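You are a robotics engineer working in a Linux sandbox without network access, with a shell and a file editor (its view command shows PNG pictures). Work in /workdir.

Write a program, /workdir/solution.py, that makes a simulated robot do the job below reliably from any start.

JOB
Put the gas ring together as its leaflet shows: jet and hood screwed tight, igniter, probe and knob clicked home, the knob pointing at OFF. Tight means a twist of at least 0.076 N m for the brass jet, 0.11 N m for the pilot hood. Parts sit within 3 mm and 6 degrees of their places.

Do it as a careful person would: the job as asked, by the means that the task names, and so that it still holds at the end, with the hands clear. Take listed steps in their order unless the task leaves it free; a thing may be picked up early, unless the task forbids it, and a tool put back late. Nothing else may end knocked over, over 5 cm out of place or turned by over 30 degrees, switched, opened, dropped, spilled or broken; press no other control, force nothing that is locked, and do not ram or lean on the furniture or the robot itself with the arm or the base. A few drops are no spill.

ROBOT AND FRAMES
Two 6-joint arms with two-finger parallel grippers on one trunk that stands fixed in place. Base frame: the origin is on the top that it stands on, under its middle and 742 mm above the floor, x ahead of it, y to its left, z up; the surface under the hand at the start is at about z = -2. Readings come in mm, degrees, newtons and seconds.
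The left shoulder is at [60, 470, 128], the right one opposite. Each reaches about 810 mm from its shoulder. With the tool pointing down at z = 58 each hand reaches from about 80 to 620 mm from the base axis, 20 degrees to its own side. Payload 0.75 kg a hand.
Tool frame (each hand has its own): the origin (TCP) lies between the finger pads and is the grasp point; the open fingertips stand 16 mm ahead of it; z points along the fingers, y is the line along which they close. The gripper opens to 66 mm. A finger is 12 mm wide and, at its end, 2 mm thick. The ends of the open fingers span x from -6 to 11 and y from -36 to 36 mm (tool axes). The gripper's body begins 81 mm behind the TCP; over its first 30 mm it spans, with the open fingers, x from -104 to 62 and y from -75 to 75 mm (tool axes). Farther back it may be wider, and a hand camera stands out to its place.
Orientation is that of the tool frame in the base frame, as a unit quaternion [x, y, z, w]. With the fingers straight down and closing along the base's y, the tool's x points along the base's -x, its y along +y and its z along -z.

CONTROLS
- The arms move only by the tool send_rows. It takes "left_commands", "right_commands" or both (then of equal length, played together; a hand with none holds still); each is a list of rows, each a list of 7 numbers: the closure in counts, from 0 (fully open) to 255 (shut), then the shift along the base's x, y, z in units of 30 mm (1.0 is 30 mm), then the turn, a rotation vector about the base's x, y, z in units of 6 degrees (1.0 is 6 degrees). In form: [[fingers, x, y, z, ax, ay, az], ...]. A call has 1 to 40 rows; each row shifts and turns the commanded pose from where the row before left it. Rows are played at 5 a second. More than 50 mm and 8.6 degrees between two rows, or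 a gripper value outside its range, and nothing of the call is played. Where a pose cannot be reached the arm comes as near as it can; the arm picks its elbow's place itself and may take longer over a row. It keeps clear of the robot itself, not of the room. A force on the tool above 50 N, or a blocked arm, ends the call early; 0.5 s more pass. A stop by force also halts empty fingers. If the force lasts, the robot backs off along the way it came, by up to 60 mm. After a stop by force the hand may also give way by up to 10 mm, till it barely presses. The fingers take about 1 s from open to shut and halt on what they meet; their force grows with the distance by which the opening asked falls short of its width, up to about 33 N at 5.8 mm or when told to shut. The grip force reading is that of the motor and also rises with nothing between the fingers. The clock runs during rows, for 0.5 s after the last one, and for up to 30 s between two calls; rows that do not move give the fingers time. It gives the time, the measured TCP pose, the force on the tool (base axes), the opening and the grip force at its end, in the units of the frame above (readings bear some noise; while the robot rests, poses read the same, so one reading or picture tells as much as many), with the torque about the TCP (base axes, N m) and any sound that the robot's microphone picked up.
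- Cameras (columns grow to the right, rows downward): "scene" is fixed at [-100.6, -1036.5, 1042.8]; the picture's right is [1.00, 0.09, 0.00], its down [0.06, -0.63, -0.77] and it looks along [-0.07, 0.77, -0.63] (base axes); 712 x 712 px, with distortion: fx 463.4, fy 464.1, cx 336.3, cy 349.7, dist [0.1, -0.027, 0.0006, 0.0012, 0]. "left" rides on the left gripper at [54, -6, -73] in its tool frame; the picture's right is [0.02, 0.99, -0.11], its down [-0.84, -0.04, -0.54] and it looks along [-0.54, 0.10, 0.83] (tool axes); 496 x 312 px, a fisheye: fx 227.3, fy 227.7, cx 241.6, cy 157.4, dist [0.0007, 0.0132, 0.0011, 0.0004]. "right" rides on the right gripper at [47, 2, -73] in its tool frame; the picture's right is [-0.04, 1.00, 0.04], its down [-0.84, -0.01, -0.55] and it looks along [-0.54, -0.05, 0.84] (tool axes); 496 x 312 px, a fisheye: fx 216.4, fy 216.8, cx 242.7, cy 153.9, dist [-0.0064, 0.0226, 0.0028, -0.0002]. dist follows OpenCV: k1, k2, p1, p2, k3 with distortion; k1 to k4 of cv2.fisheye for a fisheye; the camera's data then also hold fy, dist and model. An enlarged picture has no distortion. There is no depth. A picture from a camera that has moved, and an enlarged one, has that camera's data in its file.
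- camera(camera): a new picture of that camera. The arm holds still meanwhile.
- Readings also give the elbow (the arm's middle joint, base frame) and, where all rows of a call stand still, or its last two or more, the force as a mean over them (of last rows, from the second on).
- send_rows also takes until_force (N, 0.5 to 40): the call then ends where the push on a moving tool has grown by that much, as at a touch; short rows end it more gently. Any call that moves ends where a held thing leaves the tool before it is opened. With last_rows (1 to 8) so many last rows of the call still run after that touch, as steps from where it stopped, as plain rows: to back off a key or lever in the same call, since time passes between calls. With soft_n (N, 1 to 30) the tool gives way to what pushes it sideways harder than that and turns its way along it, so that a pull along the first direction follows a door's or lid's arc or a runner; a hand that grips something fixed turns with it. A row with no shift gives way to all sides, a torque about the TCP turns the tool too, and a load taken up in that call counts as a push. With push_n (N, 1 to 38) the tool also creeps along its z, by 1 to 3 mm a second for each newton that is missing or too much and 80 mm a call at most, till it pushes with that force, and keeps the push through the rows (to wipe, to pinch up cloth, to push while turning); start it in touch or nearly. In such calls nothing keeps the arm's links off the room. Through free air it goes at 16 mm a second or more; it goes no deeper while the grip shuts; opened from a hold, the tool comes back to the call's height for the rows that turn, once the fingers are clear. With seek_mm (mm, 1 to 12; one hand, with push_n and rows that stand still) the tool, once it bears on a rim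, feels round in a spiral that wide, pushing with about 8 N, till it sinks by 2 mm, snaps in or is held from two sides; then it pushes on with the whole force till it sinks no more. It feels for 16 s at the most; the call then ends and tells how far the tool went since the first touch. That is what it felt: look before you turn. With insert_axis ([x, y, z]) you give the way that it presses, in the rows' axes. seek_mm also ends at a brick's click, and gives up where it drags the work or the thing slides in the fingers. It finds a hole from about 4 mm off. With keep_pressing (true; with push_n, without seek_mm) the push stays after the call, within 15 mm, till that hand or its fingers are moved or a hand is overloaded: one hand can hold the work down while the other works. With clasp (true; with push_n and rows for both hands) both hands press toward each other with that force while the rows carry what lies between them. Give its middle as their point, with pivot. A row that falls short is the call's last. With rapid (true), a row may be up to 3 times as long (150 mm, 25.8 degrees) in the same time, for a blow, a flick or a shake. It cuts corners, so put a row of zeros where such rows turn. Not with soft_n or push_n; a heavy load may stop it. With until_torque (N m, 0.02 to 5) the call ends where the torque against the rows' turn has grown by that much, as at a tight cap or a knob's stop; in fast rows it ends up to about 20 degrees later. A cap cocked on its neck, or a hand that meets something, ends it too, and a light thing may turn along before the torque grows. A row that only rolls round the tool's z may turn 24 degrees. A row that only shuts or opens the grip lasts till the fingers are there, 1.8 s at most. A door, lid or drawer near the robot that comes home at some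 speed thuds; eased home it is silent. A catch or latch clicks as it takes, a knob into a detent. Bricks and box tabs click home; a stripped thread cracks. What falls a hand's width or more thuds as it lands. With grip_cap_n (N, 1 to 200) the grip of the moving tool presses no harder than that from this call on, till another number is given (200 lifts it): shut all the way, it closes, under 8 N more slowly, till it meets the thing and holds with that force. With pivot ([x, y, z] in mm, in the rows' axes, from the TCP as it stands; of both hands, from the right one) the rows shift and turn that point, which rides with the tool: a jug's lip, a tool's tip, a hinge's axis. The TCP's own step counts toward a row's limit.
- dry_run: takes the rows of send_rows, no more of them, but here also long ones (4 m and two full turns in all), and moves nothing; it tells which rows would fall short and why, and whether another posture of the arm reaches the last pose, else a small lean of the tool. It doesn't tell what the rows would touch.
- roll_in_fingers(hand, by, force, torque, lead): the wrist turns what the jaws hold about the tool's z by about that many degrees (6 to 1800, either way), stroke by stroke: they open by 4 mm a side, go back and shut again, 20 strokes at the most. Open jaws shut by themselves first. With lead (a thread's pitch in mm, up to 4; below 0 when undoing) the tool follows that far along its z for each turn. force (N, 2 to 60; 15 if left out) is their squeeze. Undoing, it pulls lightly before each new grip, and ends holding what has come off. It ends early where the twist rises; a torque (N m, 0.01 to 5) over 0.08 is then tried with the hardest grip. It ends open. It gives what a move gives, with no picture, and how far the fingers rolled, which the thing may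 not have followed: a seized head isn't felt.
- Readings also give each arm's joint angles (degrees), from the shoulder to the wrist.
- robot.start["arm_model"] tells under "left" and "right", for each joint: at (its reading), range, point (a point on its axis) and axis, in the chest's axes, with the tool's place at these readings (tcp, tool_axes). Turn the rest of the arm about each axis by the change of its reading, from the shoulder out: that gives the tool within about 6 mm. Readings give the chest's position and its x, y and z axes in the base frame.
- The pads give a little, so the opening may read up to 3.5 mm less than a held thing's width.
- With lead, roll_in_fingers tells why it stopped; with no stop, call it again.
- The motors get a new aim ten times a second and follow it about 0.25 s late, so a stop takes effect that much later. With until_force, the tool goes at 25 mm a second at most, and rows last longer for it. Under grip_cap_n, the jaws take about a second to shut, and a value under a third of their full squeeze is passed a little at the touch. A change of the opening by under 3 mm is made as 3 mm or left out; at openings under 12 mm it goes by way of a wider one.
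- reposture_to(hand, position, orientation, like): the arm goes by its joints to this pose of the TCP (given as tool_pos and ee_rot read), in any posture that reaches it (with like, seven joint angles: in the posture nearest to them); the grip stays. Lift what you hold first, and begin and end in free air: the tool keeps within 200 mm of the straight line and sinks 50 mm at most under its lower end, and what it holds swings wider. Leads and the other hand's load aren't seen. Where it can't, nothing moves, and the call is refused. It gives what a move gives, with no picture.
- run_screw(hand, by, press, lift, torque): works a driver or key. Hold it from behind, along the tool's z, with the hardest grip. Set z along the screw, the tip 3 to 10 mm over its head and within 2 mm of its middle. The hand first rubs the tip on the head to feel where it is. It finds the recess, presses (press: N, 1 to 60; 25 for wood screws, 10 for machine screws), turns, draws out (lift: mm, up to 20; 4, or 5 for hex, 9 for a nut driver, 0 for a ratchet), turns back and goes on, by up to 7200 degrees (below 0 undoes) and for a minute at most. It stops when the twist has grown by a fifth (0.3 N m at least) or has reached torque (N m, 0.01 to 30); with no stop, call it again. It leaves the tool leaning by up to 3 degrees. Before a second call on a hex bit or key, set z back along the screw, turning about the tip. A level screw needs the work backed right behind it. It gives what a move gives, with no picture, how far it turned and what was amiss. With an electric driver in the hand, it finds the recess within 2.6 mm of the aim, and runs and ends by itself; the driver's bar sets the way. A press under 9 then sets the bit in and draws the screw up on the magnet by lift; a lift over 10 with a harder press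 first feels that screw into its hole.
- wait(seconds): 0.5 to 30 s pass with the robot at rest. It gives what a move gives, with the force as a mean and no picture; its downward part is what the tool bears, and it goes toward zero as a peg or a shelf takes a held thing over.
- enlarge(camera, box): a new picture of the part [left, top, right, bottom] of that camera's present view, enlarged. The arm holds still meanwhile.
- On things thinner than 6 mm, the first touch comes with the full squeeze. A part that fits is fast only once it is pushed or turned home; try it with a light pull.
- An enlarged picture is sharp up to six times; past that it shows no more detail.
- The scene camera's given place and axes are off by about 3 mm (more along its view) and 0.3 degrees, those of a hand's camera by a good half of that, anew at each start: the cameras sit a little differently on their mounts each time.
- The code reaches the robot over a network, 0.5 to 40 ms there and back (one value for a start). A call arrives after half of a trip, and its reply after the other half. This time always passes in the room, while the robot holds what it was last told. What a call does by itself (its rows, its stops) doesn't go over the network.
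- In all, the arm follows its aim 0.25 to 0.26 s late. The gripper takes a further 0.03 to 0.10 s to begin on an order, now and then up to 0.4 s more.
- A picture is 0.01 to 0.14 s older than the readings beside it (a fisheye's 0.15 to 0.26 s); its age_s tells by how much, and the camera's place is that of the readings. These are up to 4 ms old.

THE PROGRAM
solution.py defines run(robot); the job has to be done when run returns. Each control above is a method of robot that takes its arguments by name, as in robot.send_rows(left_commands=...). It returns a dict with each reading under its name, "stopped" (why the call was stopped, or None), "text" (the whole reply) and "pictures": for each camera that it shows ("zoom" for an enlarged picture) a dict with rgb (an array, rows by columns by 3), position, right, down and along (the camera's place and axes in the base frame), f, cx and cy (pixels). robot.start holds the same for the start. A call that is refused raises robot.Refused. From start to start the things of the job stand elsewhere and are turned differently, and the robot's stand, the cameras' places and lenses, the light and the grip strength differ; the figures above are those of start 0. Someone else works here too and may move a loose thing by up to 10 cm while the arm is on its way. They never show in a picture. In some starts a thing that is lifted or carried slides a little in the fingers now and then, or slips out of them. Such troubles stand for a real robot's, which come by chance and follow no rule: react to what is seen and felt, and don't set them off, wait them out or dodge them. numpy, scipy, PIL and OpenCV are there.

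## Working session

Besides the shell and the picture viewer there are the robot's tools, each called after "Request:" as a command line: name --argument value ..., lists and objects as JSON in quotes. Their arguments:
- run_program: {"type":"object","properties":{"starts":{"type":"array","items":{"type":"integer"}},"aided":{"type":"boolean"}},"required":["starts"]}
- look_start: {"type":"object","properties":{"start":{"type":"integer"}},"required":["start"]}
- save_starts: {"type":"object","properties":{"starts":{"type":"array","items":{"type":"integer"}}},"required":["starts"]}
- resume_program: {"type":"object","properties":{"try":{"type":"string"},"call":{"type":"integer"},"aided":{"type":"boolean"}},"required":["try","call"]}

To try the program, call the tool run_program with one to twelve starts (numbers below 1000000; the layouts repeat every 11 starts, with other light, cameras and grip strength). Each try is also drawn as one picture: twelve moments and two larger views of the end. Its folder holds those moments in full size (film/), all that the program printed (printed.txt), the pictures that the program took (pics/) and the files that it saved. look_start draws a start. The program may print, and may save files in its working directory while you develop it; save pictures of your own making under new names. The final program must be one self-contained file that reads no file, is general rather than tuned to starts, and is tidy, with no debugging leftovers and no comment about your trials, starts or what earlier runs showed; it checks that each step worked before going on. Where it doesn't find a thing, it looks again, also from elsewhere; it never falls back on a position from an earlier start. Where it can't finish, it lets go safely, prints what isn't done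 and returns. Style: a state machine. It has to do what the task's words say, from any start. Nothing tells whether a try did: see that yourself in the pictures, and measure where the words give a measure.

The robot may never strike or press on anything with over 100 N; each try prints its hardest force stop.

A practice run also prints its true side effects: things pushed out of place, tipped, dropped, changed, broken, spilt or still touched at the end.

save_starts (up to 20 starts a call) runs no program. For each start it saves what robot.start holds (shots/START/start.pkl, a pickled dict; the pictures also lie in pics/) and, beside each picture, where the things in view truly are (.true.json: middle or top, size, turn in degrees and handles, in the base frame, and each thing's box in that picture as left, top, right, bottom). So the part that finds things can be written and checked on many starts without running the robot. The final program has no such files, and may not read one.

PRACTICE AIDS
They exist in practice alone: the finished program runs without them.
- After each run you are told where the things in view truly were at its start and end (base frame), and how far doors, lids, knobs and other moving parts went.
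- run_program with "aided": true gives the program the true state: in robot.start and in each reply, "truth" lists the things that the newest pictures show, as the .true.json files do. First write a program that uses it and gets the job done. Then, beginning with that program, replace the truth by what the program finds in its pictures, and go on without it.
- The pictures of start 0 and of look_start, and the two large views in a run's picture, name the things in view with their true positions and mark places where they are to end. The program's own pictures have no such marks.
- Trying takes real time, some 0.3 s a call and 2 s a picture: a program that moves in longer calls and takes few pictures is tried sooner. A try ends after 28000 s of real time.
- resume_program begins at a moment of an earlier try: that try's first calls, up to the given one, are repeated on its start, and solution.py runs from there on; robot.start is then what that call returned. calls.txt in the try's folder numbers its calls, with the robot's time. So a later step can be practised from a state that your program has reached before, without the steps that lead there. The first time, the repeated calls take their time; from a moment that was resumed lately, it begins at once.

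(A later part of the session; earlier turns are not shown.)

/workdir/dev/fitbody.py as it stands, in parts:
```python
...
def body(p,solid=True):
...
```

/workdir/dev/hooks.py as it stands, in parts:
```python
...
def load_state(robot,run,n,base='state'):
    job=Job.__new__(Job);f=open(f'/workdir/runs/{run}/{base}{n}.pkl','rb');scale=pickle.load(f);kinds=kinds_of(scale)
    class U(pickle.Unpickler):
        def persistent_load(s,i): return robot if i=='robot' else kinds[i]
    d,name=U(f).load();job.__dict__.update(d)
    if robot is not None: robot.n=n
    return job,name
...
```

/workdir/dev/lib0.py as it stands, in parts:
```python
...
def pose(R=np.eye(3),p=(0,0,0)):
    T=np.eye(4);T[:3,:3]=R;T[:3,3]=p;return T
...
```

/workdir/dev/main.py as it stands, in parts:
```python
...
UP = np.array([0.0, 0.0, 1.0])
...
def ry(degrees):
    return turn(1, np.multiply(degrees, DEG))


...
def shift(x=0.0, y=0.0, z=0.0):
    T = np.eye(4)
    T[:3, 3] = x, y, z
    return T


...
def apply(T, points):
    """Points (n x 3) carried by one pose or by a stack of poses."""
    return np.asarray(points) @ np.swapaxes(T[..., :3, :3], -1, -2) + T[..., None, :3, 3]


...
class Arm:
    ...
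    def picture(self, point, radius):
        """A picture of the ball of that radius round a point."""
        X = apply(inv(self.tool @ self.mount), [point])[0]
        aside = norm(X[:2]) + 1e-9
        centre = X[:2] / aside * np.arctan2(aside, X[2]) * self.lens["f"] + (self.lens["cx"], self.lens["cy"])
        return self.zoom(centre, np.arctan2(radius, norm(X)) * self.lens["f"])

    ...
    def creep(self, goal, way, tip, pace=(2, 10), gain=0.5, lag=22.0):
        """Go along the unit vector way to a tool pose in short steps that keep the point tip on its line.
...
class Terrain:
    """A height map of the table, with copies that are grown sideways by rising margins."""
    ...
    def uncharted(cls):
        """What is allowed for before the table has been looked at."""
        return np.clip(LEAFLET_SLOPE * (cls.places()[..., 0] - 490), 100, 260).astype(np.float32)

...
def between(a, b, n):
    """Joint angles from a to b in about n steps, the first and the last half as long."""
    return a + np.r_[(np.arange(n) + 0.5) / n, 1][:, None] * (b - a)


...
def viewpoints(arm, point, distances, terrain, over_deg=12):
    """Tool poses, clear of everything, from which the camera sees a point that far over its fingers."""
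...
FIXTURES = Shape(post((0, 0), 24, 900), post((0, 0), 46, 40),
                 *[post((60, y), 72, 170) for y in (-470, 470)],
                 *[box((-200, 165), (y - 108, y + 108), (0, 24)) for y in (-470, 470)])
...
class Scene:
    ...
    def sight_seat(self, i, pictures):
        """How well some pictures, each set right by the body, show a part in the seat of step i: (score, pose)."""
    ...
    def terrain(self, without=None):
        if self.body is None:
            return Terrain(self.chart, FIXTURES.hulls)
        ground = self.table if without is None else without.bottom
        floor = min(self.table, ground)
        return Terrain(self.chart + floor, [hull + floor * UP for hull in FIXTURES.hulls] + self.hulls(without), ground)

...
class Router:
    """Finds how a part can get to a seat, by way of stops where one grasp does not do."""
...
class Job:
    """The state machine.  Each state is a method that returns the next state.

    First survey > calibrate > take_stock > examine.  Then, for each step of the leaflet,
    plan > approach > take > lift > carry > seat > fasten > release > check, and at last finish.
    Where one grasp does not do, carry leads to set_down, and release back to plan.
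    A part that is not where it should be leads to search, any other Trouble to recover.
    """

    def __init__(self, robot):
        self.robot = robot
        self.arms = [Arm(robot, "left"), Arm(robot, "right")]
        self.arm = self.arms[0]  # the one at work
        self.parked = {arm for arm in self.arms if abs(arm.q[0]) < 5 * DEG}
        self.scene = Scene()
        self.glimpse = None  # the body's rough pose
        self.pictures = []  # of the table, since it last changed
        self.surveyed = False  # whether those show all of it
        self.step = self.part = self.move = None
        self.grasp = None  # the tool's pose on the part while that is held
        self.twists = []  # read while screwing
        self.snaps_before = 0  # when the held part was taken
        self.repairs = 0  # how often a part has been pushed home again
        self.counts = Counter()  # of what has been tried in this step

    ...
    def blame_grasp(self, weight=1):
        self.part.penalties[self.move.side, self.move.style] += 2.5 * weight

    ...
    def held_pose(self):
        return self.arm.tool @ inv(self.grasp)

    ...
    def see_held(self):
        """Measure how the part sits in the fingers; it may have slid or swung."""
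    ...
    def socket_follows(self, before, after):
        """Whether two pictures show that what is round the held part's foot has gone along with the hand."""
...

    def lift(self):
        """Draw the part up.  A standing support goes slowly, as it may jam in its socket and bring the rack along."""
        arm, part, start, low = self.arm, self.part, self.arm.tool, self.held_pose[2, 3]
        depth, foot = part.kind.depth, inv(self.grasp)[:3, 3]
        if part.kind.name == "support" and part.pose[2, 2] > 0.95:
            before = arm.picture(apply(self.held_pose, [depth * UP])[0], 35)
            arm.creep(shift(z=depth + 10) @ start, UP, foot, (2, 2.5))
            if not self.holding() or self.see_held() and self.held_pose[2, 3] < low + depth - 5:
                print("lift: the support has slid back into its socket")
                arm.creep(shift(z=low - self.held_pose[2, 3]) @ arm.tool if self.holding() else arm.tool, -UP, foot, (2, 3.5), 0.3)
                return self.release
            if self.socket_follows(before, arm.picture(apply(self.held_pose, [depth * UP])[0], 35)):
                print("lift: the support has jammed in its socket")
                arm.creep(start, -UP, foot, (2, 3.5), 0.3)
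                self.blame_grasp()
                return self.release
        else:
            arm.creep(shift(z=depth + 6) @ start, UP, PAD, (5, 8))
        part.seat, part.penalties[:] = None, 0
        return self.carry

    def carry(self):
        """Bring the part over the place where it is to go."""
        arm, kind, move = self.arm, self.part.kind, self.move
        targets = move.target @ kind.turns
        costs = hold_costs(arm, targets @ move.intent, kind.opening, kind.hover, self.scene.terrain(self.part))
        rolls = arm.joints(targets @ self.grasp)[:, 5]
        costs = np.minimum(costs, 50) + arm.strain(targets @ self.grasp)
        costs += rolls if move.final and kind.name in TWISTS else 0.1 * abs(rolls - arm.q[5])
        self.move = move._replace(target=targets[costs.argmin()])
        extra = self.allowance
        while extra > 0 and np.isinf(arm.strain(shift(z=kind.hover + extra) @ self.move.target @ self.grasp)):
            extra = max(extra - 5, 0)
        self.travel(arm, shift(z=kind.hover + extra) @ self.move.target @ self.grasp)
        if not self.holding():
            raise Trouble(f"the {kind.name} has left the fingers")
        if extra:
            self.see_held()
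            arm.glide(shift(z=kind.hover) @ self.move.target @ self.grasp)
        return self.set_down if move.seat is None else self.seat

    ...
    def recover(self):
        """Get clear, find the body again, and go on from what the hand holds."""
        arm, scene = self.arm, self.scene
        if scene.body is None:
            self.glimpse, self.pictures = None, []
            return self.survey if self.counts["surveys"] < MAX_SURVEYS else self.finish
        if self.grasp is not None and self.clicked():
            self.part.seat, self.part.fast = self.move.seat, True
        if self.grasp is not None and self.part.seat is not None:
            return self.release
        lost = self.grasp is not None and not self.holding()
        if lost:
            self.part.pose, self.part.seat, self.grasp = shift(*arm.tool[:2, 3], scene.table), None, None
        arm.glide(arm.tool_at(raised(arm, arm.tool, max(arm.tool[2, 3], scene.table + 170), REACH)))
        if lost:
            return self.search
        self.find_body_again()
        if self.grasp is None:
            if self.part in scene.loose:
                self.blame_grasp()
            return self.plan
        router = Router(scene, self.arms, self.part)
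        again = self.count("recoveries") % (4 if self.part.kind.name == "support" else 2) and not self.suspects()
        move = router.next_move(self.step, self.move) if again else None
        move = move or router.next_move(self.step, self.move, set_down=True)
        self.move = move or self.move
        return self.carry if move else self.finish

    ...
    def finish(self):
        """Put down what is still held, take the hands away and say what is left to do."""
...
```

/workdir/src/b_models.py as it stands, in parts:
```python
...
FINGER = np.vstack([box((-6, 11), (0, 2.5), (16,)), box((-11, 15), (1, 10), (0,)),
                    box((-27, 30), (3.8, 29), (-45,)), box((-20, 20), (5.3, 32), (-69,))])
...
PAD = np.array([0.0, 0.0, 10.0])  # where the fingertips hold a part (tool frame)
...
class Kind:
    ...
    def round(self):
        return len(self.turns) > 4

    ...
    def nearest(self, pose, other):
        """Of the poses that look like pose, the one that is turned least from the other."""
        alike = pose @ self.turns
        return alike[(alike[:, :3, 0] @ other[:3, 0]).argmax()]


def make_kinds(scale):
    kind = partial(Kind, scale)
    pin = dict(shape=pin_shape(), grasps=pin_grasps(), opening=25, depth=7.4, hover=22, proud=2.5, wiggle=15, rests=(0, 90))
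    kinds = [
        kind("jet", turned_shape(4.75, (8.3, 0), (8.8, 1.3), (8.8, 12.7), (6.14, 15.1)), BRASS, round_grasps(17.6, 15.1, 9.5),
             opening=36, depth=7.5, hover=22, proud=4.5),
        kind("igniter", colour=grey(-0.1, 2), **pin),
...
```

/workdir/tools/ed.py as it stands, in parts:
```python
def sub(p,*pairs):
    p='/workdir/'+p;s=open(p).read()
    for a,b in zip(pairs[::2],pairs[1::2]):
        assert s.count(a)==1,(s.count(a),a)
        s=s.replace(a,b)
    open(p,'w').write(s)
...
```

```bash
cd /workdir && cat > /tmp/e4.py <<'E'
import sys; sys.path.insert(0,'/workdir/tools')
from ed import *
between('src/h_job.py','    def lift(self):','    def carry(self):','''    def lift(self):
        """Draw the part up.  A standing support goes slowly, as it may jam in its socket and bring the rack along."""
        arm, part, start = self.arm, self.part, self.arm.tool
        depth, foot = part.kind.depth, inv(self.grasp)[:3, 3]
        if part.kind.name == "support" and part.pose[2, 2] > 0.95:
            clear = self.held_pose[2, 3] + depth + 6
            before = arm.picture(apply(self.held_pose, [depth * UP])[0], 35)
            arm.creep(shift(z=depth + 10) @ start, UP, foot, (2, 2.5))
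            if self.socket_follows(before, arm.picture(apply(self.held_pose, [depth * UP])[0], 35)):
                print("lift: the support has jammed in its socket")
                arm.creep(start, -UP, foot, (2, 3.5), 0.3)
                self.blame_grasp()
                return self.release
            self.see_held()
            arm.creep(shift(z=clear - self.held_pose[2, 3]) @ arm.tool, UP, foot, (2, 2.5))
        else:
            arm.creep(shift(z=depth + 6) @ start, UP, PAD, (5, 8))
        part.seat, part.penalties[:] = None, 0
        return self.carry

''')
sub('src/b_models.py','''        return alike[(alike[:, :3, 0] @ other[:3, 0]).argmax()]
''','''        return alike[(alike[:, :3, 0] @ other[:3, 0]).argmax()]

    def nearest_grasp(self, grasp):
        """The listed grasp that is most like one that has slid or swung: (index, pose)."""
        listed = self.turns[:, None] @ self.grasps
        gaps = norm(apply(listed - grasp, FINGER), axis=-1).mean(-1)
        best = np.unravel_index(gaps.argmin(), gaps.shape)
        return best[1], listed[best]
''')
sub('src/h_job.py','''        router = Router(scene, self.arms, self.part)
        again =''','''        style, intent = self.part.kind.nearest_grasp(self.grasp)
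        self.move = self.move._replace(style=style, intent=intent)
        router = Router(scene, self.arms, self.part)
        again =''',
'''    plan > approach > take > lift > carry > seat > fasten > release > check, and at last finish.
''','''    plan > approach > take > lift > carry > seat > fasten > release > check, and at last inspect > finish.
''',
"        self.repairs = 0  # how often a part has been pushed home again","        self.repairs = 0  # how often a mounted part has been taken back into the work")
E
python3 /tmp/e4.py && python3 tools/build.py && python3 -m pyflakes dev/main.py 2>/dev/null | head; cat > dev/t35.py <<'E'
# sight_seat on recorded look_round pictures
import sys,glob; sys.path.insert(0,'/workdir/dev')
from hooks import *
for run,n in (('038_start45',None),('038_start48',867),('038_start41',905)):
    n=n or max(int(f.split('stock')[-1][:-4]) for f in glob.glob(f'runs/{run}/stock*'))
    job,_=load_state(None,run,n,'stock');sc=job.scene;print(run,sorted(sc.mounted))
    for i in range(6,16): print(round(sc.sight_seat(i,job.pictures)[0],2),end='')
    for d,o in(((260,300),22),((300,400),16)): print([len(viewpoints(a,sc.body[:3,3]+75*UP,d,sc.terrain(),o)) for a in job.arms])
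    print([len(viewpoints(a,sc.centre,(300,360),Terrain(Terrain.uncharted()+40,FIXTURES.hulls),24)) for a in job.arms])
k=sc.kinds['support'];print(k.nearest_grasp(shift(z=20)@k.grasps[3]@ry(14))[0])
E
python3 dev/t35.py | sed -e 's/  */ /g'
```

```text
2325 lines
038_start45 [0, 1, 2, 3, 4, 5, 6, 7, 8, 9]
 sight 6 [] [] [0. 0. 0. 0. 0. 0.]
0.5 sight 7 [] [] [0. 0. 0. 0. 0. 0.]
0.5 sight 8 [] [] [0. 0. 0. 0. 0. 0.]
0.5 sight 9 [] [] [0. 0. 0. 0. 0. 0.]
0.5 sight 10 [] [] [0. 0. 0. 0. 0. 0.]
0.5 sight 11 [] [] [0. 0. 0. 0. 0. 0.]
0.5 sight 12 [] [] [0. 0. 0. 0. 0. 0.]
0.5 sight 13 [] [] [0. 0. 0. 0. 0. 0.]
0.5 sight 14 [] [] [0. 0. 0. 0. 0. 0.]
0.5 sight 15 [0.56] [79] [ 0. -0.42 -1.04 -4.45 -0.99 3.4 ]
0.55[145, 9]
[63, 6]
[124, 9]
038_start48 [0, 1, 2, 3, 4, 5, 9]
 sight 6 [] [] [0. 0. 0. 0. 0. 0.]
0.5 sight 7 [] [] [0. 0. 0. 0. 0. 0.]
0.5 sight 8 [] [] [0. 0. 0. 0. 0. 0.]
0.5 sight 9 [0.45] [136] [ 0.22 0.2 0.22 4.32 -2.37 0. ]
0.45 sight 10 [] [] [0. 0. 0. 0. 0. 0.]
0.5 sight 11 [] [] [0. 0. 0. 0. 0. 0.]
0.5 sight 12 [] [] [0. 0. 0. 0. 0. 0.]
0.5 sight 13 [0.46] [85] [-0.44 1.34 -4.32 -1.28 -3.54 0.91]
0.46 sight 14 [] [] [0. 0. 0. 0. 0. 0.]
0.5 sight 15 [] [] [0. 0. 0. 0. 0. 0.]
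0.5[160, 37]
[103, 28]
[145, 34]
038_start41 [0, 1, 2, 3, 4, 5, 6, 8, 9]
 sight 6 [] [] [0. 0. 0. 0. 0. 0.]
0.5 sight 7 [] [] [0. 0. 0. 0. 0. 0.]
0.5 sight 8 [] [] [0. 0. 0. 0. 0. 0.]
0.5 sight 9 [] [] [0. 0. 0. 0. 0. 0.]
0.5 sight 10 [] [] [0. 0. 0. 0. 0. 0.]
0.5 sight 11 [] [] [0. 0. 0. 0. 0. 0.]
0.5 sight 12 [] [] [0. 0. 0. 0. 0. 0.]
0.5 sight 13 [] [] [0. 0. 0. 0. 0. 0.]
0.5 sight 14 [] [] [0. 0. 0. 0. 0. 0.]
0.5 sight 15 [] [] [0. 0. 0. 0. 0. 0.]
0.5[148, 64]
[94, 51]
[132, 59]
8
```

```bash
cd /workdir && ls && ls runs | tail -40 && df -h . | tail -1 && wc -l src/*.py && cat dev/t35.py
```

```text
dev
pics
runs
shots
solution.py
src
start0
tools
037_start38
037_start39
038_start40
038_start41
038_start42
038_start43
038_start44
038_start45
038_start46
038_start47
038_start48
038_start49
038_start50
038_start51
headcases.pkl
loose0.pkl
loose1.pkl
loose10.pkl
loose13.pkl
loose16.pkl
loose18.pkl
loose3.pkl
loose4.pkl
loose6.pkl
loose8.pkl
loose9.pkl
probe.npy
sup.pkl
sup2.pkl
sv0.pkl
sv1.pkl
sv10.pkl
sv13.pkl
sv16.pkl
sv18.pkl
sv3.pkl
sv4.pkl
sv6.pkl
sv8.pkl
sv9.pkl
/dev/vda        252G   45G   37G  55% /
   124 src/a_geom.py
   392 src/b_models.py
   371 src/c_vision.py
   223 src/d_arm.py
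   187 src/e_plan.py
   269 src/f_scene.py
    99 src/g_route.py
   646 src/h_job.py
  2311 total
# sight_seat on recorded look_round pictures
import sys,glob; sys.path.insert(0,'/workdir/dev')
from hooks import *
for run,n in (('038_start45',None),('038_start48',867),('038_start41',905)):
    n=n or max(int(f.split('stock')[-1][:-4]) for f in glob.glob(f'runs/{run}/stock*'))
    job,_=load_state(None,run,n,'stock');sc=job.scene;print(run,sorted(sc.mounted))
    for i in range(6,16): print(round(sc.sight_seat(i,job.pictures)[0],2),end='')
    for d,o in(((260,300),22),((300,400),16)): print([len(viewpoints(a,sc.body[:3,3]+75*UP,d,sc.terrain(),o)) for a in job.arms])
    print([len(viewpoints(a,sc.centre,(300,360),Terrain(Terrain.uncharted()+40,FIXTURES.hulls),24)) for a in job.arms])
k=sc.kinds['support'];print(k.nearest_grasp(shift(z=20)@k.grasps[3]@ry(14))[0])
```

```bash
cd /workdir && cat src/f_scene.py
```

```text
# --------------------------------------------------------------- the scene

# A step of the leaflet: the part, the part that carries it, and its seat on that one.
Step = namedtuple("Step", "name base seat")
STEPS = [
    Step("jet", "body", shift(z=DECK + 14.78)),
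    Step("igniter", "body", shift(-BUSH, -BUSH, DECK + 7.6)),
    Step("probe", "body", shift(BUSH, -BUSH, DECK + 7.6)),
    Step("collar", "body", shift(z=DECK + 5.7)),
    Step("dish", "body", shift(z=DECK)),
    Step("cross", "collar", shift(z=31.4)),
    *[Step("head", "cross", shift(*peg)) for peg in circle(PEG, 16.74, 4)],
    Step("hood", "cross", shift(z=32.6)),
    *[Step("support", "body", socket) for socket in SOCKETS],
    Step("knob", "body", shift(*SPINDLE, DECK + 3.64) @ rz(90)),
]
Misfit = namedtuple("Misfit", "aside high tilt_deg turn_deg")
LARGEST_FIRST = ("dish", "cross", "collar", "support", "knob", "probe", "igniter", "head", "hood", "jet")
RACKED = {"support": BOARD, "igniter": 8.8, "probe": 8.8}  # how high their feet stand in the rack
FOUND = 0.45  # the least score of a part that counts as seen
SURE = 0.57  # a part with a lower score gets a closer look


def post(centre, radius, height):
    return np.vstack([circle(radius, 0, 16, centre), circle(radius, height, 16, centre)])


# The robot's own camera mast, shoulders and foot plates.
FIXTURES = Shape(post((0, 0), 24, 900), post((0, 0), 46, 40),
                 *[post((60, y), 72, 170) for y in (-470, 470)],
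                 *[box((-200, 165), (y - 108, y + 108), (0, 24)) for y in (-470, 470)])


def grounds_at(height):
    """The colours round a part that lies that high: table, rack or body, dish."""
    return [colour for colour, lowest in ((TABLE, -np.inf), (CREAM, 4), (grey(-3, 0), DECK + 4)) if height > lowest]


class Part:
    """A loose part: where it lies, how well it was seen, and which grasps of each arm have failed on it."""

    def __init__(self, kind, pose, score=1.0, tumbled=False, seat=None):
        self.kind, self.pose, self.score = kind, pose, score
        self.tumbled = tumbled  # how it lies is yet to be seen from near
        self.examined = False
        self.seat = seat  # the step in whose seat it has been left
        self.fast = False  # screwed tight or clicked home
        self.penalties = np.zeros((2, len(kind.grasps)))

    @property
    def middle(self):
        return apply(self.pose, [self.kind.shape.middle])[0]

    @property
    def bottom(self):
        return apply(self.pose, self.kind.shape.corners)[:, 2].min()


class Scene:
    """The body, the parts that are mounted on it, the loose parts and a chart of all else."""

    def __init__(self):
        self.body = None
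        self.mounted = {}  # index of a step: pose of its part on the part that carries it
        self.loose = []
        self.strays = {}  # by name, the last part that got lost and may have tumbled
        self.ruled_out = []  # places where a close look showed no such part
        self.holders = []  # the solids in which the rack holds its parts
        self.chart = Terrain.uncharted()
        self.set_scale(1.0)

    def set_scale(self, scale):
        self.scale, self.kinds, self.body_shape = scale, make_kinds(scale), body_shape().scaled(scale)
        self.rebuild()

    def rebuild(self):
        self.assembly = self.body_shape.scaled(1)
        for shape, pose in map(self.piece, self.mounted):
            self.assembly.join(shape, inv(self.body) @ pose)

    @property
    def table(self):
        return self.body[2, 3]

    @property
    def centre(self):
        return apply(self.body, [self.body_shape.middle])[0]

    @property
    def todo(self):
        return [i for i in range(len(STEPS)) if i not in self.mounted]

    def base_of(self, i):
        """The step whose part carries that of step i; None stands for the body."""
        return next((k for k in self.mounted if STEPS[k].name == STEPS[i].base), None)

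    def piece(self, i):
        """The shape and pose of a mounted part or of the body."""
        if i is None:
            return self.body_shape, self.body
        return self.kinds[STEPS[i].name].shape, self.piece(self.base_of(i))[1] @ self.mounted[i]

    def group(self, i):
        """A mounted part with what it carries, or the body alone: its shape and pose, and the other pieces."""
        carried = [k for k in self.mounted if i is not None and self.base_of(k) == i]
        shape, pose = self.piece(i)
        shape = shape.scaled(1)
        for other, T in map(self.piece, carried):
            shape.join(other, inv(pose) @ T)
        return shape, pose, [self.piece(k) for k in self.mounted if k != i and k not in carried]

    def put(self, i, pose):
        """Note where a mounted part or the body is; what it carries goes along."""
        if i is None:
            for part in self.loose:
                if part.seat is not None:
                    part.pose = level(pose) @ inv(self.body) @ part.pose
            self.body = level(pose)
        else:
            self.mounted[i] = inv(self.piece(self.base_of(i))[1]) @ level(pose)
            self.rebuild()

    def unmount(self, i):
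        """Count a mounted part as loose again, and give it."""
        part = Part(self.kinds[STEPS[i].name], self.piece(i)[1], seat=i)
        self.loose.append(part)
        del self.mounted[i]
        self.rebuild()
        return part

    def seat_of(self, i):
        seat = STEPS[i].seat.copy()
        seat[:3, 3] *= self.scale
        return self.piece(self.base_of(i))[1] @ seat

    def misfit(self, i, pose):
        """How a pose differs from the seat of step i."""
        kind = self.kinds[STEPS[i].name]
        error = log(inv(kind.nearest(self.seat_of(i), pose)) @ pose)
        return Misfit(norm(error[:2]), error[2], norm(error[3:5]) / DEG, 0.0 if kind.round else error[5] / DEG)

    def sight_seat(self, i, pictures):
        """How well some pictures, each set right by the body, show a part in the seat of step i: (score, pose)."""
        kind, seat = self.kinds[STEPS[i].name], inv(self.body) @ self.seat_of(i)
        pieces = [self.piece(k) for k in [None, *self.mounted] if k != i]
        weights, scores, errors = [12], [0.5], [np.zeros(6)]  # what is hidden stays in doubt
        for picture in best_pictures(pictures, apply(self.body @ seat, kind.shape.corners), 3):
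            start = picture.search(self.assembly, [self.body], 8)[0][1]
            body = picture.fit(self.assembly, self.body, spread(self.body, (8, 8, 0.3), (0.05, 0.05, 0.4)), start, (), 9).pose
            screens = [(shape, body @ inv(self.body) @ pose) for shape, pose in pieces]
            fit = picture.match(kind, [body @ seat], 4, (0.8, 0.8, 2), (2, 2, 2), screens=screens)
            weights.append(fit.samples)
            scores.append(fit.score)
            errors.append(log(inv(body @ seat) @ fit.pose))
        print("   sight", i, np.array(scores[1:]), weights[1:], np.average(errors, 0, weights) / np.r_[1, 1, 1, DEG, DEG, DEG])  #DBG
        return np.average(scores, 0, weights), self.body @ seat @ exp(np.average(errors, 0, weights))

    def parts(self, name):
        return [part for part in self.loose if part.kind.name == name]

    def lacking(self, name):
        return sum(STEPS[i].name == name for i in self.todo) - len(self.parts(name))

    @property
    def incomplete(self):
        return any(self.lacking(name) > 0 for name in self.kinds)

    def screens(self, without=None):
        parts = [(part.kind.shape, part.pose) for part in self.loose if part is not without]
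        return [(self.assembly, self.body), (Shape(*self.holders), WORLD), *parts]

    def hulls(self, without=None):
        return [apply(pose, hull) for shape, pose in self.screens(without) for hull in shape.hulls]

    def terrain(self, without=None):
        if self.body is None:
            return Terrain(self.chart, FIXTURES.hulls)
        ground = self.table if without is None else without.bottom
        floor = min(self.table, ground)
        return Terrain(self.chart + floor, [hull + floor * UP for hull in FIXTURES.hulls] + self.hulls(without), ground)

    def vacant(self, part):
        """Whether nothing else is known to be at a part's place."""
        core = apply(part.pose, part.kind.core)
        if self.strays and self.chart[tuple(Terrain.cells(part.middle))] > core[:, 2].max() - self.table + 28:
            return False
        return (all(norm(part.middle - place) > 15 for place in self.ruled_out)
                and all(shape.holds(apply(inv(T), core), 1).mean() <= 0.2 for shape, T in self.screens() + [(FIXTURES, WORLD)]))

    def sightings(self, name, pictures, patches, height, tumbled):
        """What may be lacking parts of one name at one height, upright or tumbled."""
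        kind, wanted = self.kinds[name], self.lacking(name)
        return [Part(kind, pose, score, tumbled) for rest in kind.rests[:None if tumbled else 1] if wanted > 0
                for score, pose in detect(kind, pictures, patches + height * self.scale * UP, kind.attitudes(rest),
                                          grounds_at(height), 0.65 if tumbled else 0.3, self.screens(), 10 + 6 * wanted)]

    def fallen_support(self, pictures):
        """What may be a support that has fallen; that seldom lies flat, but leans on the rack or the burner."""
        kind, terrain = self.kinds["support"], Terrain(self.chart, FIXTURES.hulls)
        places = np.mgrid[-60:700:6, -620:620:6, 4:120:6].reshape(3, -1).T + (0, self.centre[1], 0)
        free = terrain.maps[3].reshape(Terrain.SIZE)[tuple(Terrain.cells(places).T)] < 2 * BOARD
        for place in self.ruled_out:
            free &= norm((places - place)[:, :2], axis=1) > 45
        wide = [picture for picture in pictures if picture.f < 1.5 * min(other.f for other in pictures)]
        known = [hull for hull in self.hulls() if np.ptp(hull[:, 0]) < 150]  # all but the body's bright box
        score, pose = hunt(kind, wide, places[free] + self.table * UP, known + FIXTURES.hulls)
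        return Part(kind, pose, score, True)

    def admit(self, parts, least):
        for part in sorted(parts, key=SCORE, reverse=True):
            if part.score > least and self.lacking(part.kind.name) > 0 and (part.seat is not None or self.vacant(part)):
                print("   found", part.kind.name, round(part.score, 2), part.middle, part.pose[2, :3], part.tumbled)  #DBG
                self.loose.append(part)
                stray = self.strays.get(part.kind.name)
                if stray and norm(stray.middle - part.middle) < 10:
                    part.penalties = stray.penalties

    def take_stock(self, pictures):
        """Look for the parts that are not accounted for: in their seats, as they usually stand, and then in any way."""
        patches = box(range(-36, 700, 48), self.centre[1] + np.arange(-624, 625, 48), (self.table,))
        bare = [all(p.share(TABLE, patch + 1.6 * PATCH) > 0.985 for p in best_pictures(pictures, patch + PATCH[::35], 2))
                for patch in patches]
        patches = patches[~np.array(bare)]
        for i in self.todo:
            if STEPS[i].name in self.strays and self.lacking(STEPS[i].name) > 0:
                score, pose = self.sight_seat(i, pictures)
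                self.admit([Part(self.kinds[STEPS[i].name], pose, score, seat=i)], SURE)
        for name in LARGEST_FIRST:
            if name not in self.strays:
                self.admit(self.sightings(name, pictures, patches, RACKED.get(name, 0), False), FOUND)
        on_body = patches[self.body_shape.holds(apply(inv(self.body), patches), 24)]
        levels = (patches, 0), (patches, BOARD), (on_body, DECK), (on_body, DECK + 7)
        for name in LARGEST_FIRST:
            if name == "support" and self.lacking(name) > 0:
                self.admit([self.fallen_support(pictures)], 0.15)
            else:
                self.admit([part for level in levels for part in self.sightings(name, pictures, *level, True)], 0.33)

    def review(self, pictures):
        """Forget the loose parts that the pictures show not to be at their places."""
        for part in [part for part in self.loose if part.seat is None and not part.tumbled]:
            views = best_pictures(pictures, apply(part.pose, part.kind.shape.corners), 3)
            scores, _ = confirm(part.kind, part.pose, views, grounds_at(part.bottom - self.table),
                                0.65 if part.examined else 0.3, self.screens(part))
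            print("   review", part.kind.name, round(part.score, 2), np.array(scores)) if scores else 0  #DBG
            if len(scores) > 1:
                part.score = np.mean(sorted(scores)[-2:])
            if part.score < FOUND - 0.1 * part.examined:
                self.loose.remove(part)

    def settle(self, part, pictures):
        """Find from near pictures how a tumbled part lies, or that it is not there."""
        kind, place = part.kind, part.middle
        self.loose.remove(part)
        if pictures:
            part.score, part.pose = settle(kind, part.pose, pictures, self.screens())
        part.tumbled = False
        if any(picture.share(kind.colour, apply(part.pose, kind.core)) > 0.2 for picture in pictures):
            self.admit([part], FOUND)
        if part not in self.loose:
            self.ruled_out.append(place)
        print("   settled", part.kind.name, round(part.score, 2), part.middle, part.pose[2, :3], round(part.bottom - self.table, 1))  #DBG

    def draw_chart(self, pictures):
        """Place the rack by the parts that stand in it, and chart all that has no model."""
        racked = [part for part in self.loose if part.kind.name in RACKED and part.pose[2, 2] > 0.95]
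        if len(racked) >= len(self.holders):
            self.holders = [apply(level(part.pose), box((-11, 11), (-9, 9), (0, part.kind.depth))) for part in racked]
        self.chart = Terrain.carve(pictures, self.table, self.hulls(), self.holders)
```

```bash
cd /workdir && sed -n 1,420p src/h_job.py
```

```text
# ----------------------------------------------------------------- the job

# Where a hand stands for the survey (distance from its shoulder, heading toward the middle, outward tilt):
# on its inner and on its outer side, and from how far beside the body these are needed.
SURVEY = [([(190, -12, -4), (190, 32, -4), (190, 75, 0), (350, 72, 8), (510, 62, 12), (510, 42, 12),
            (350, 45, 8), (450, 22, 8), (340, 12, 8), (430, -10, 8)], 520),
          ([(350, -45, 8), (510, -38, 12), (510, -62, 12), (350, -72, 8), (190, -65, 0)], 370)]
PROBES = [(0, 0), (0, 0), (1.4, 0), (-1.4, 0), (0, 1.4), (0, -1.4)]  # where to aim in the tries at a seat
MARGIN = 1.5  # of the twist that is felt over the one that is asked for
MAX_MOVES = 16  # for one step
MAX_SURVEYS = 3  # for one step
MAX_LOOKS = 5  # at what may be a lost part, between two surveys
MAX_REPAIRS = 6
MAX_TROUBLES = 30


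class Job:
    """The state machine.  Each state is a method that returns the next state.

    First survey > calibrate > take_stock > examine.  Then, for each step of the leaflet,
    plan > approach > take > lift > carry > seat > fasten > release > check, and at last inspect > finish.
    Where one grasp does not do, carry leads to set_down, and release back to plan.
    A part that is not where it should be leads to search, any other Trouble to recover.
    """

    def __init__(self, robot):
        self.robot = robot
        self.arms = [Arm(robot, "left"), Arm(robot, "right")]
        self.arm = self.arms[0]  # the one at work
        self.parked = {arm for arm in self.arms if abs(arm.q[0]) < 5 * DEG}
        self.scene = Scene()
        self.glimpse = None  # the body's rough pose
        self.pictures = []  # of the table, since it last changed
        self.surveyed = False  # whether those show all of it
        self.step = self.part = self.move = None
        self.grasp = None  # the tool's pose on the part while that is held
        self.twists = []  # read while screwing
        self.snaps_before = 0  # when the held part was taken
        self.repairs = 0  # how often a mounted part has been taken back into the work
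        self.counts = Counter()  # of what has been tried in this step

    def run(self):
        state, troubles = self.survey, 0
        state = self.first_state(state)  #DBG
        while state:
            try:
                self.trace(state)  #DBG
                state = state()
            except (Trouble, self.robot.Refused) as trouble:
                print(f"{state.__name__}: {trouble}")
                troubles += 1
                state = self.recover if troubles < MAX_TROUBLES else self.finish

    def count(self, what):
        self.counts[what] += 1
        return self.counts[what]

    def blame_grasp(self, weight=1):
        self.part.penalties[self.move.side, self.move.style] += 2.5 * weight

    # ---- listening

    @property
    def snaps(self):
        return sum(arm.snaps for arm in self.arms)

    def clicked(self):
        """Whether the held part has been heard to snap in."""
        return self.part.kind.name in CLICKS and self.snaps > self.snaps_before

    def suspects(self):
        """The parts that were clicked home, if one of them has been heard to pop out since."""
        steps = sorted(i for i in self.scene.mounted if STEPS[i].name in CLICKS)
        return steps if self.snaps < len(steps) and self.repairs < MAX_REPAIRS else []

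    # ---- moving

    def park(self, arm):
        if arm not in self.parked:
            home = shift(290, np.copysign(490, arm.shoulder[1]), 230) @ DOWN
            arm.follow(find_path(arm, home, self.scene.terrain(), np.zeros((0, 3))))
            self.parked.add(arm)

    def travel(self, arm, goal, slack=20):
        for other in set(self.arms) - {arm}:
            self.park(other)
        self.parked.discard(arm)
        self.arm = arm
        if self.grasp is None:
            arm.follow(find_path(arm, goal, self.scene.terrain(), np.zeros((0, 3))))
        else:
            load = apply(inv(arm.tool) @ shift(z=-self.allowance) @ self.held_pose, self.part.kind.skin)
            arm.follow(find_path(arm, goal, self.scene.terrain(self.part), load))
        if norm((arm.tool - goal)[:3, 3]) > 8:
            arm.glide(goal, 25)
        if norm((arm.tool - goal)[:3, 3]) > slack:
            raise Trouble(f"the {arm.side} hand did not get to its place")

    def back_out(self):
        """Draw the open fingers back from a part."""
        arm = self.arm
        arm.creep(arm.tool @ shift(z=-STAND_OFF), -arm.tool[:3, 2], PAD, (10, 12))

    # ---- looking

    @property
    def held_pose(self):
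        return self.arm.tool @ inv(self.grasp)

    @property
    def leeway(self):
        """How far the held part may slide down without leaving the fingers."""
        top = apply(self.held_pose, self.part.kind.shape.corners)[:, 2].max()
        return np.clip(top + 6 - apply(self.arm.tool, [PAD])[0, 2], 6, 38)

    @property
    def allowance(self):
        """The extra height at which a long part is carried, in case it slides."""
        return 0.7 * self.leeway * (self.part.kind.name in RACKED)

    def look_from(self, arm, tools, ball=None):
        """Pictures from these tool poses: the panorama, and then the ball (point, radius) if one is given."""
        pictures = []
        arm.set_jaws(66)
        for T in tools:
            self.travel(arm, T, np.inf)
            pictures += arm.panorama() + ([arm.picture(*ball)] if ball else [])
        return pictures

    def look_round(self, point, radius):
        """Near pictures of a place from three sides."""
        terrain = self.scene.terrain()
        for distances, over in (((170, 220), 12), ((280, 340), 12)) if radius < 100 else (((260, 300), 22), ((300, 400), 16)):
            tools, arm = max(((viewpoints(arm, point, distances, terrain, over), arm) for arm in self.arms), key=lambda item: len(item[0]))
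            if len(tools) > 8:
                break
        rays = (tools @ arm.mount)[:, :3, 3] - point
        rays /= norm(rays, axis=1, keepdims=True)
        merits = -0.05 * norm(arm.joints(tools) - arm.q, axis=1)
        chosen, gaps = [], rays[:, 2] * 2
        for _ in range(min(3, len(tools))):
            chosen.append((gaps + merits).argmax())
            gaps = norm(rays[:, None] - rays[chosen], axis=2).prod(1) ** (1 / len(chosen))
        return self.look_from(arm, tools[chosen], (point, radius))

    def see_seat(self, i):
        """Measure the body, and then the piece that carries a seat, from where the hand is."""
        scene = self.scene
        screens = [(self.part.kind.shape, self.part.pose if self.grasp is None else self.held_pose)]
        picture = self.arm.picture(scene.seat_of(i)[:3, 3], 85)
        for reach, turns in ((8, [0]), (45, range(-16, 17, 2))):
            start = picture.search(scene.assembly, scene.body @ rz(turns), reach, screens)[0][1]
            prior = scene.body if len(turns) == 1 else shift(z=scene.table - start[2, 3]) @ start
            fit = picture.fit(scene.assembly, prior, spread(prior, (reach, reach, 0.3), (0.05, 0.05, reach / 20)), start, screens, 9)
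            print("   body", round(fit.score, 2), err(scene.body, fit.pose))  #DBG
            if fit.score > 0.42:
                break
        else:
            raise Trouble("the body is not where it was")
        scene.put(None, fit.pose)
        base = scene.base_of(i)
        shape, pose, others = scene.group(base)
        play = spread(pose, (1.2, 1.2, 0.1), (0.05, 0.05, 0.2 if base is None else 3))
        fit = max((picture.fit(shape, pose, play, start, screens + others, 9)
                   for start in pose @ rz([0] if base is None else [0, -3, 3, -6, 6])), key=SCORE)
        print("   base", round(fit.score, 2), err(pose, fit.pose))  #DBG
        if fit.score > 0.4:
            scene.put(base, fit.pose)

    def see_held(self):
        """Measure how the part sits in the fingers; it may have slid or swung."""
        arm, kind = self.arm, self.part.kind
        picture = arm.picture(apply(self.held_pose, [kind.shape.middle])[0], kind.shape.radius + 14)
        pads = picture.tool @ shift(*PAD)
        angles = np.arange(0, 36 if kind.name in RACKED else 24, 130 / kind.shape.radius)
        guesses = [swing @ shift(z=-slide) @ picture.tool @ inv(self.grasp)
                   for slide in np.arange(0, self.leeway, 4) for swing in pads @ ry(np.r_[angles, -angles[1:]]) @ inv(pads)]
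        degrees = (4, 4, 2) if kind.name == "dish" else (0.6, 2.5, 2 if kind.name == "knob" or kind.round else 0.6)
        sockets = self.scene.screens(self.part) if kind.name == "support" else ()
        fit = picture.match(kind, guesses, 8, (2, 0.7, 1), degrees, pads, sockets)
        print("   held", round(fit.score, 2), round(arm.width, 1), err(inv(fit.pose) @ pads, self.grasp @ shift(*PAD)))  #DBG
        if fit.score > 0.35:
            self.grasp = inv(fit.pose) @ picture.tool
        return fit.score > 0.35

    def holding(self):
        """Whether the part is in the fingers, by their opening and, for a thin one, by sight."""
        width = self.part.kind.widths[self.move.style]
        if width < 6:
            return self.arm.width < width + 3 and self.see_held()
        return -4.5 < self.arm.width - width < 2

    def socket_follows(self, before, after):
        """Whether two pictures show that what is round the held part's foot has gone along with the hand."""
        kind = self.part.kind
        stout = Shape(*[(hull[:, None] + box(*[(-2, 2)] * 3)).reshape(-1, 3) for hull in kind.shape.hulls])
        first, last = (picture.tool @ inv(self.grasp) for picture in (before, after))
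        rim = apply(first, box(np.arange(-20, 20, 0.7), np.arange(-16, 16, 0.7), (kind.depth,)))
        scores = []
        for moved, play in ((rim, 3), (apply(last @ inv(first), rim), 2)):
            seen = before.shows(rim, [(stout, first)]) & after.shows(moved, [(stout, last)])
            scores.append(before.likeness(rim[seen], after, moved[seen], play))
        print("   socket", np.array(scores), self.arm.force)  #DBG
        return scores[1] > scores[0] + 0.08

    def see_part(self, reach):
        """Measure the part where it lies; tells whether it was seen."""
        part, kind = self.part, self.part.kind
        picture = self.arm.picture(part.middle, kind.shape.radius + reach)
        flat = part.seat is None and part.bottom < self.scene.table + 4 and kind.name not in RACKED
        middle = shift(*part.middle)
        turns = [0, -5, 5, -10, 10] if len(kind.attitudes(part.pose)) > 1 else [0]
        play = reach if part.seat is None else 0.8
        fit = picture.match(kind, middle @ rz(turns) @ inv(middle) @ part.pose, reach, (play, play, 1.2 if flat else 2),
                            (0.4, 0.4, 6) if flat else (2.5, 2.5, 6), screens=self.scene.screens(part))
        colour = picture.share(kind.colour, apply(fit.pose, kind.core))
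        print("   part", round(fit.score, 2), round(colour, 2), err(part.pose, fit.pose))  #DBG
        if fit.score > (0.4 if colour > 0.2 else 0.52):
            part.pose, part.score = fit.pose, fit.score
        return part.pose is fit.pose

    # ---- states: finding things

    def survey(self):
        """Take pictures of the table till the body is found, and then of all that lies round it."""
        aside = (0, -9, 5)[(self.count("surveys") - 1) % 3]
        for arm, (stations, span) in itertools.product(self.arms, SURVEY):
            tools = [shift(*arm.shoulder[:2]) @ rz(-np.sign(arm.shoulder[1]) * (heading + aside))
                     @ shift(radius - 4 * abs(aside), 0, 265) @ ry(-tilt) @ DOWN for radius, heading, tilt in stations]
            tools = [T for T in tools if self.glimpse is None or abs((T - self.glimpse)[1, 3]) < span]
            self.pictures += self.look_from(arm, tools)
            if tools:
                arm.table_tint = table_tint([picture for picture in self.pictures if picture.arm is arm])
            if self.glimpse is None:
                found = find_body(body_shape(), self.pictures[::4])
                self.glimpse = shift(z=-found.pose[2, 3]) @ level(found.pose) if found.score > 0.6 else None
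        if self.glimpse is None:
            raise Trouble("the gas ring's body is not in sight")
        self.surveyed = True
        return self.calibrate if self.scene.body is None else self.take_stock

    def calibrate(self):
        """Look at the body from many postures to learn each arm's errors and the gas ring's size."""
        shape, pictures = body_shape(), []
        middle = apply(self.glimpse, [shape.middle])[0]
        arms = [arm for arm in self.arms if any(picture.arm is arm for picture in self.pictures)]
        for arm in arms:
            tools = viewpoints(arm, middle, (200, 260), self.scene.terrain())
            if len(tools) < 40:
                tools = viewpoints(arm, middle, (220, 280, 340, 400), self.scene.terrain())
            for T in varied(arm, tools, 8):
                self.travel(arm, T, np.inf)
                pictures.append(arm.picture(middle, 160))
        body = max(self.glimpse @ rz([0, 90, 180, 270]), key=lambda T: sum(locate(p, shape, T, 70).score for p in pictures[:3]))
        sightings = [(picture, locate(picture, shape, body, 70)) for picture in pictures]
        body, scale, error = calibrate(arms, sightings, body)
        print("   calibrated", np.array([scale, error]), np.array([fit.score for _, fit in sightings]))  #DBG
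        for _ in range(2):
            sightings = [(picture, resight(picture, shape, body, scale)) for picture in pictures]
            body, scale, error = calibrate(arms, sightings, body)
        print("   calibrated", np.array([scale, error]), np.array([fit.score for _, fit in sightings]), log(body))  #DBG
        if error > 1.5:
            raise Trouble("the pictures of the body do not agree")
        self.pictures += pictures
        for picture in self.pictures:
            picture.update()
        self.arms, self.scene.body = arms, body
        self.scene.set_scale(scale)
        return self.take_stock

    def take_stock(self):
        """Find the parts in the pictures and, after a survey, chart the rest of the table."""
        self.scene.review(self.pictures)
        self.scene.take_stock(self.pictures)
        if self.surveyed:
            self.scene.draw_chart(self.pictures)
        return self.examine

    def examine(self):
        """Take a close look at each part that is in doubt."""
        scene = self.scene
        part = next((part for part in scene.loose if not part.examined and (part.tumbled or part.score < SURE)), None)
        if part is None:
            return self.survey if scene.incomplete and self.counts["surveys"] < 2 else self.plan
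        if part.tumbled and self.count(("looks", self.counts["surveys"])) > MAX_LOOKS:
            scene.loose.remove(part)
            return self.examine
        pictures = self.look_round(part.middle, part.kind.shape.radius + 28)
        self.pictures += pictures
        if part.tumbled:
            scene.settle(part, pictures[4::5])
        else:
            scene.review(self.pictures)
        part.examined = True
        return self.examine if part in scene.loose else self.take_stock

    def search(self):
        """Look for a part round the place where it was last."""
        scene, part = self.scene, self.part
        self.blame_grasp()
        scene.loose.remove(part)
        scene.strays[part.kind.name] = part
        scene.ruled_out.clear()
        del self.counts["looks", self.counts["surveys"]]
        self.part, self.surveyed = None, False
        self.pictures = self.look_round(part.middle, 75)
        return self.take_stock

    # ---- states: one step of the leaflet

    def plan(self):
        """Choose the next part, its seat, the arm and the grasp."""
        scene = self.scene
        self.pictures = []
        if self.suspects():
            return self.repair
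        if not scene.todo:
            return self.finish
        name = STEPS[scene.todo[0]].name
        options = []
        for part in [self.part] if self.part in scene.parts(name) else scene.parts(name):
            router = Router(scene, self.arms, part)
            step = self.step if self.step in scene.todo else router.hardest_seat()
            move = router.next_move(step) or router.next_move(step, set_down=True)
            options += [(move, part, step)] * (move is not None)
        if not options and self.counts["surveys"] < MAX_SURVEYS:
            return self.survey
        if not options or self.count("moves") > MAX_MOVES:
            print(f"plan: no way is left to get the {name} to its seat")
            return self.finish
        self.move, self.part, self.step = min(options, key=lambda option: option[0].cost)
        print("PLAN", name, self.step, "cost", round(self.move.cost, 1), "LR"[self.move.side], "to", self.move.seat, self.move.final, "lean", round(angle_deg((self.part.pose @ self.move.intent)[:3, 2], -UP)), self.part.pose[:3, 3], self.move.target[:3, 3])  #DBG
        return self.approach

    def approach(self):
        """Bring the open hand before the part and look at it from there."""
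        arm, part = self.arms[self.move.side], self.part
        planned = part.pose
        arm.set_jaws(part.kind.opening)
        self.travel(arm, part.pose @ self.move.intent @ shift(z=-STAND_OFF))
        if not self.see_part(20):
            return self.recover if part.seat is not None and self.count("absences") % 2 else self.search
        change = log(inv(planned) @ part.pose)
        if norm(change[:3]) > 10 or norm(change[3:]) > 10 * DEG:
            return self.plan
        arm.glide(part.pose @ self.move.intent @ shift(z=8 - STAND_OFF))
        return self.take if self.see_part(8) else self.search

    def take(self):
        """Go in and grip the part, which may already sit where it is to be fastened."""
        arm, part, move = self.arm, self.part, self.move
        kind, goal = part.kind, part.pose @ move.intent
        left = arm.creep(goal, goal[:3, 2], PAD, (2, 12))
        print("   at part", round(left, 1), err(goal, arm.tool), arm.force)  #DBG
        if left < 3:
            arm.jaws(0)
            self.grasp = move.intent @ exp(log(inv(goal) @ arm.tool) * (1, 0, 1, 0, 1, 0))
        if self.grasp is None or not self.holding():
            bumped = left > 12 and arm.force[2] > TOUCH
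            print("take: the hand has met something" if bumped else f"take: the fingers missed the {kind.name}")
            self.grasp = None
            self.blame_grasp(1 + bumped)
            arm.jaws(kind.opening)
            self.back_out()
            if bumped and self.counts["surveys"] < MAX_SURVEYS:
                return self.survey
            return self.plan if left >= 3 or self.count("misses") % 2 else self.search
        self.snaps_before = self.snaps
        self.see_held()
        if part.fast or part.seat == move.seat and move.final and kind.proud and self.count("pushes") % (3 if kind.name in CLICKS else 9):
            return self.fasten
        return self.lift

    def lift(self):
        """Draw the part up.  A standing support goes slowly, as it may jam in its socket and bring the rack along."""
        arm, part, start = self.arm, self.part, self.arm.tool
        depth, foot = part.kind.depth, inv(self.grasp)[:3, 3]
        if part.kind.name == "support" and part.pose[2, 2] > 0.95:
            clear = self.held_pose[2, 3] + depth + 6
            before = arm.picture(apply(self.held_pose, [depth * UP])[0], 35)
            arm.creep(shift(z=depth + 10) @ start, UP, foot, (2, 2.5))
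            if self.socket_follows(before, arm.picture(apply(self.held_pose, [depth * UP])[0], 35)):
                print("lift: the support has jammed in its socket")
                arm.creep(start, -UP, foot, (2, 3.5), 0.3)
                self.blame_grasp()
                return self.release
            self.see_held()
            arm.creep(shift(z=clear - self.held_pose[2, 3]) @ arm.tool, UP, foot, (2, 2.5))
        else:
            arm.creep(shift(z=depth + 6) @ start, UP, PAD, (5, 8))
        part.seat, part.penalties[:] = None, 0
        return self.carry

    def carry(self):
        """Bring the part over the place where it is to go."""
        arm, kind, move = self.arm, self.part.kind, self.move
        targets = move.target @ kind.turns
        costs = hold_costs(arm, targets @ move.intent, kind.opening, kind.hover, self.scene.terrain(self.part))
        rolls = arm.joints(targets @ self.grasp)[:, 5]
        costs = np.minimum(costs, 50) + arm.strain(targets @ self.grasp)
        costs += rolls if move.final and kind.name in TWISTS else 0.1 * abs(rolls - arm.q[5])
        self.move = move._replace(target=targets[costs.argmin()])
        extra = self.allowance
        while extra > 0 and np.isinf(arm.strain(shift(z=kind.hover + extra) @ self.move.target @ self.grasp)):
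            extra = max(extra - 5, 0)
        self.travel(arm, shift(z=kind.hover + extra) @ self.move.target @ self.grasp)
        if not self.holding():
            raise Trouble(f"the {kind.name} has left the fingers")
        if extra:
            self.see_held()
            arm.glide(shift(z=kind.hover) @ self.move.target @ self.grasp)
        return self.set_down if move.seat is None else self.seat

    def set_down(self):
        """Stand the part on the table for a new grasp."""
        arm = self.arm
        self.see_held()
        goal, foot = self.move.target @ self.grasp, inv(self.grasp)[:3, 3]
        arm.glide(shift(z=18) @ goal)
        arm.creep(shift(z=3) @ goal, -UP, foot, (2, 6))
```

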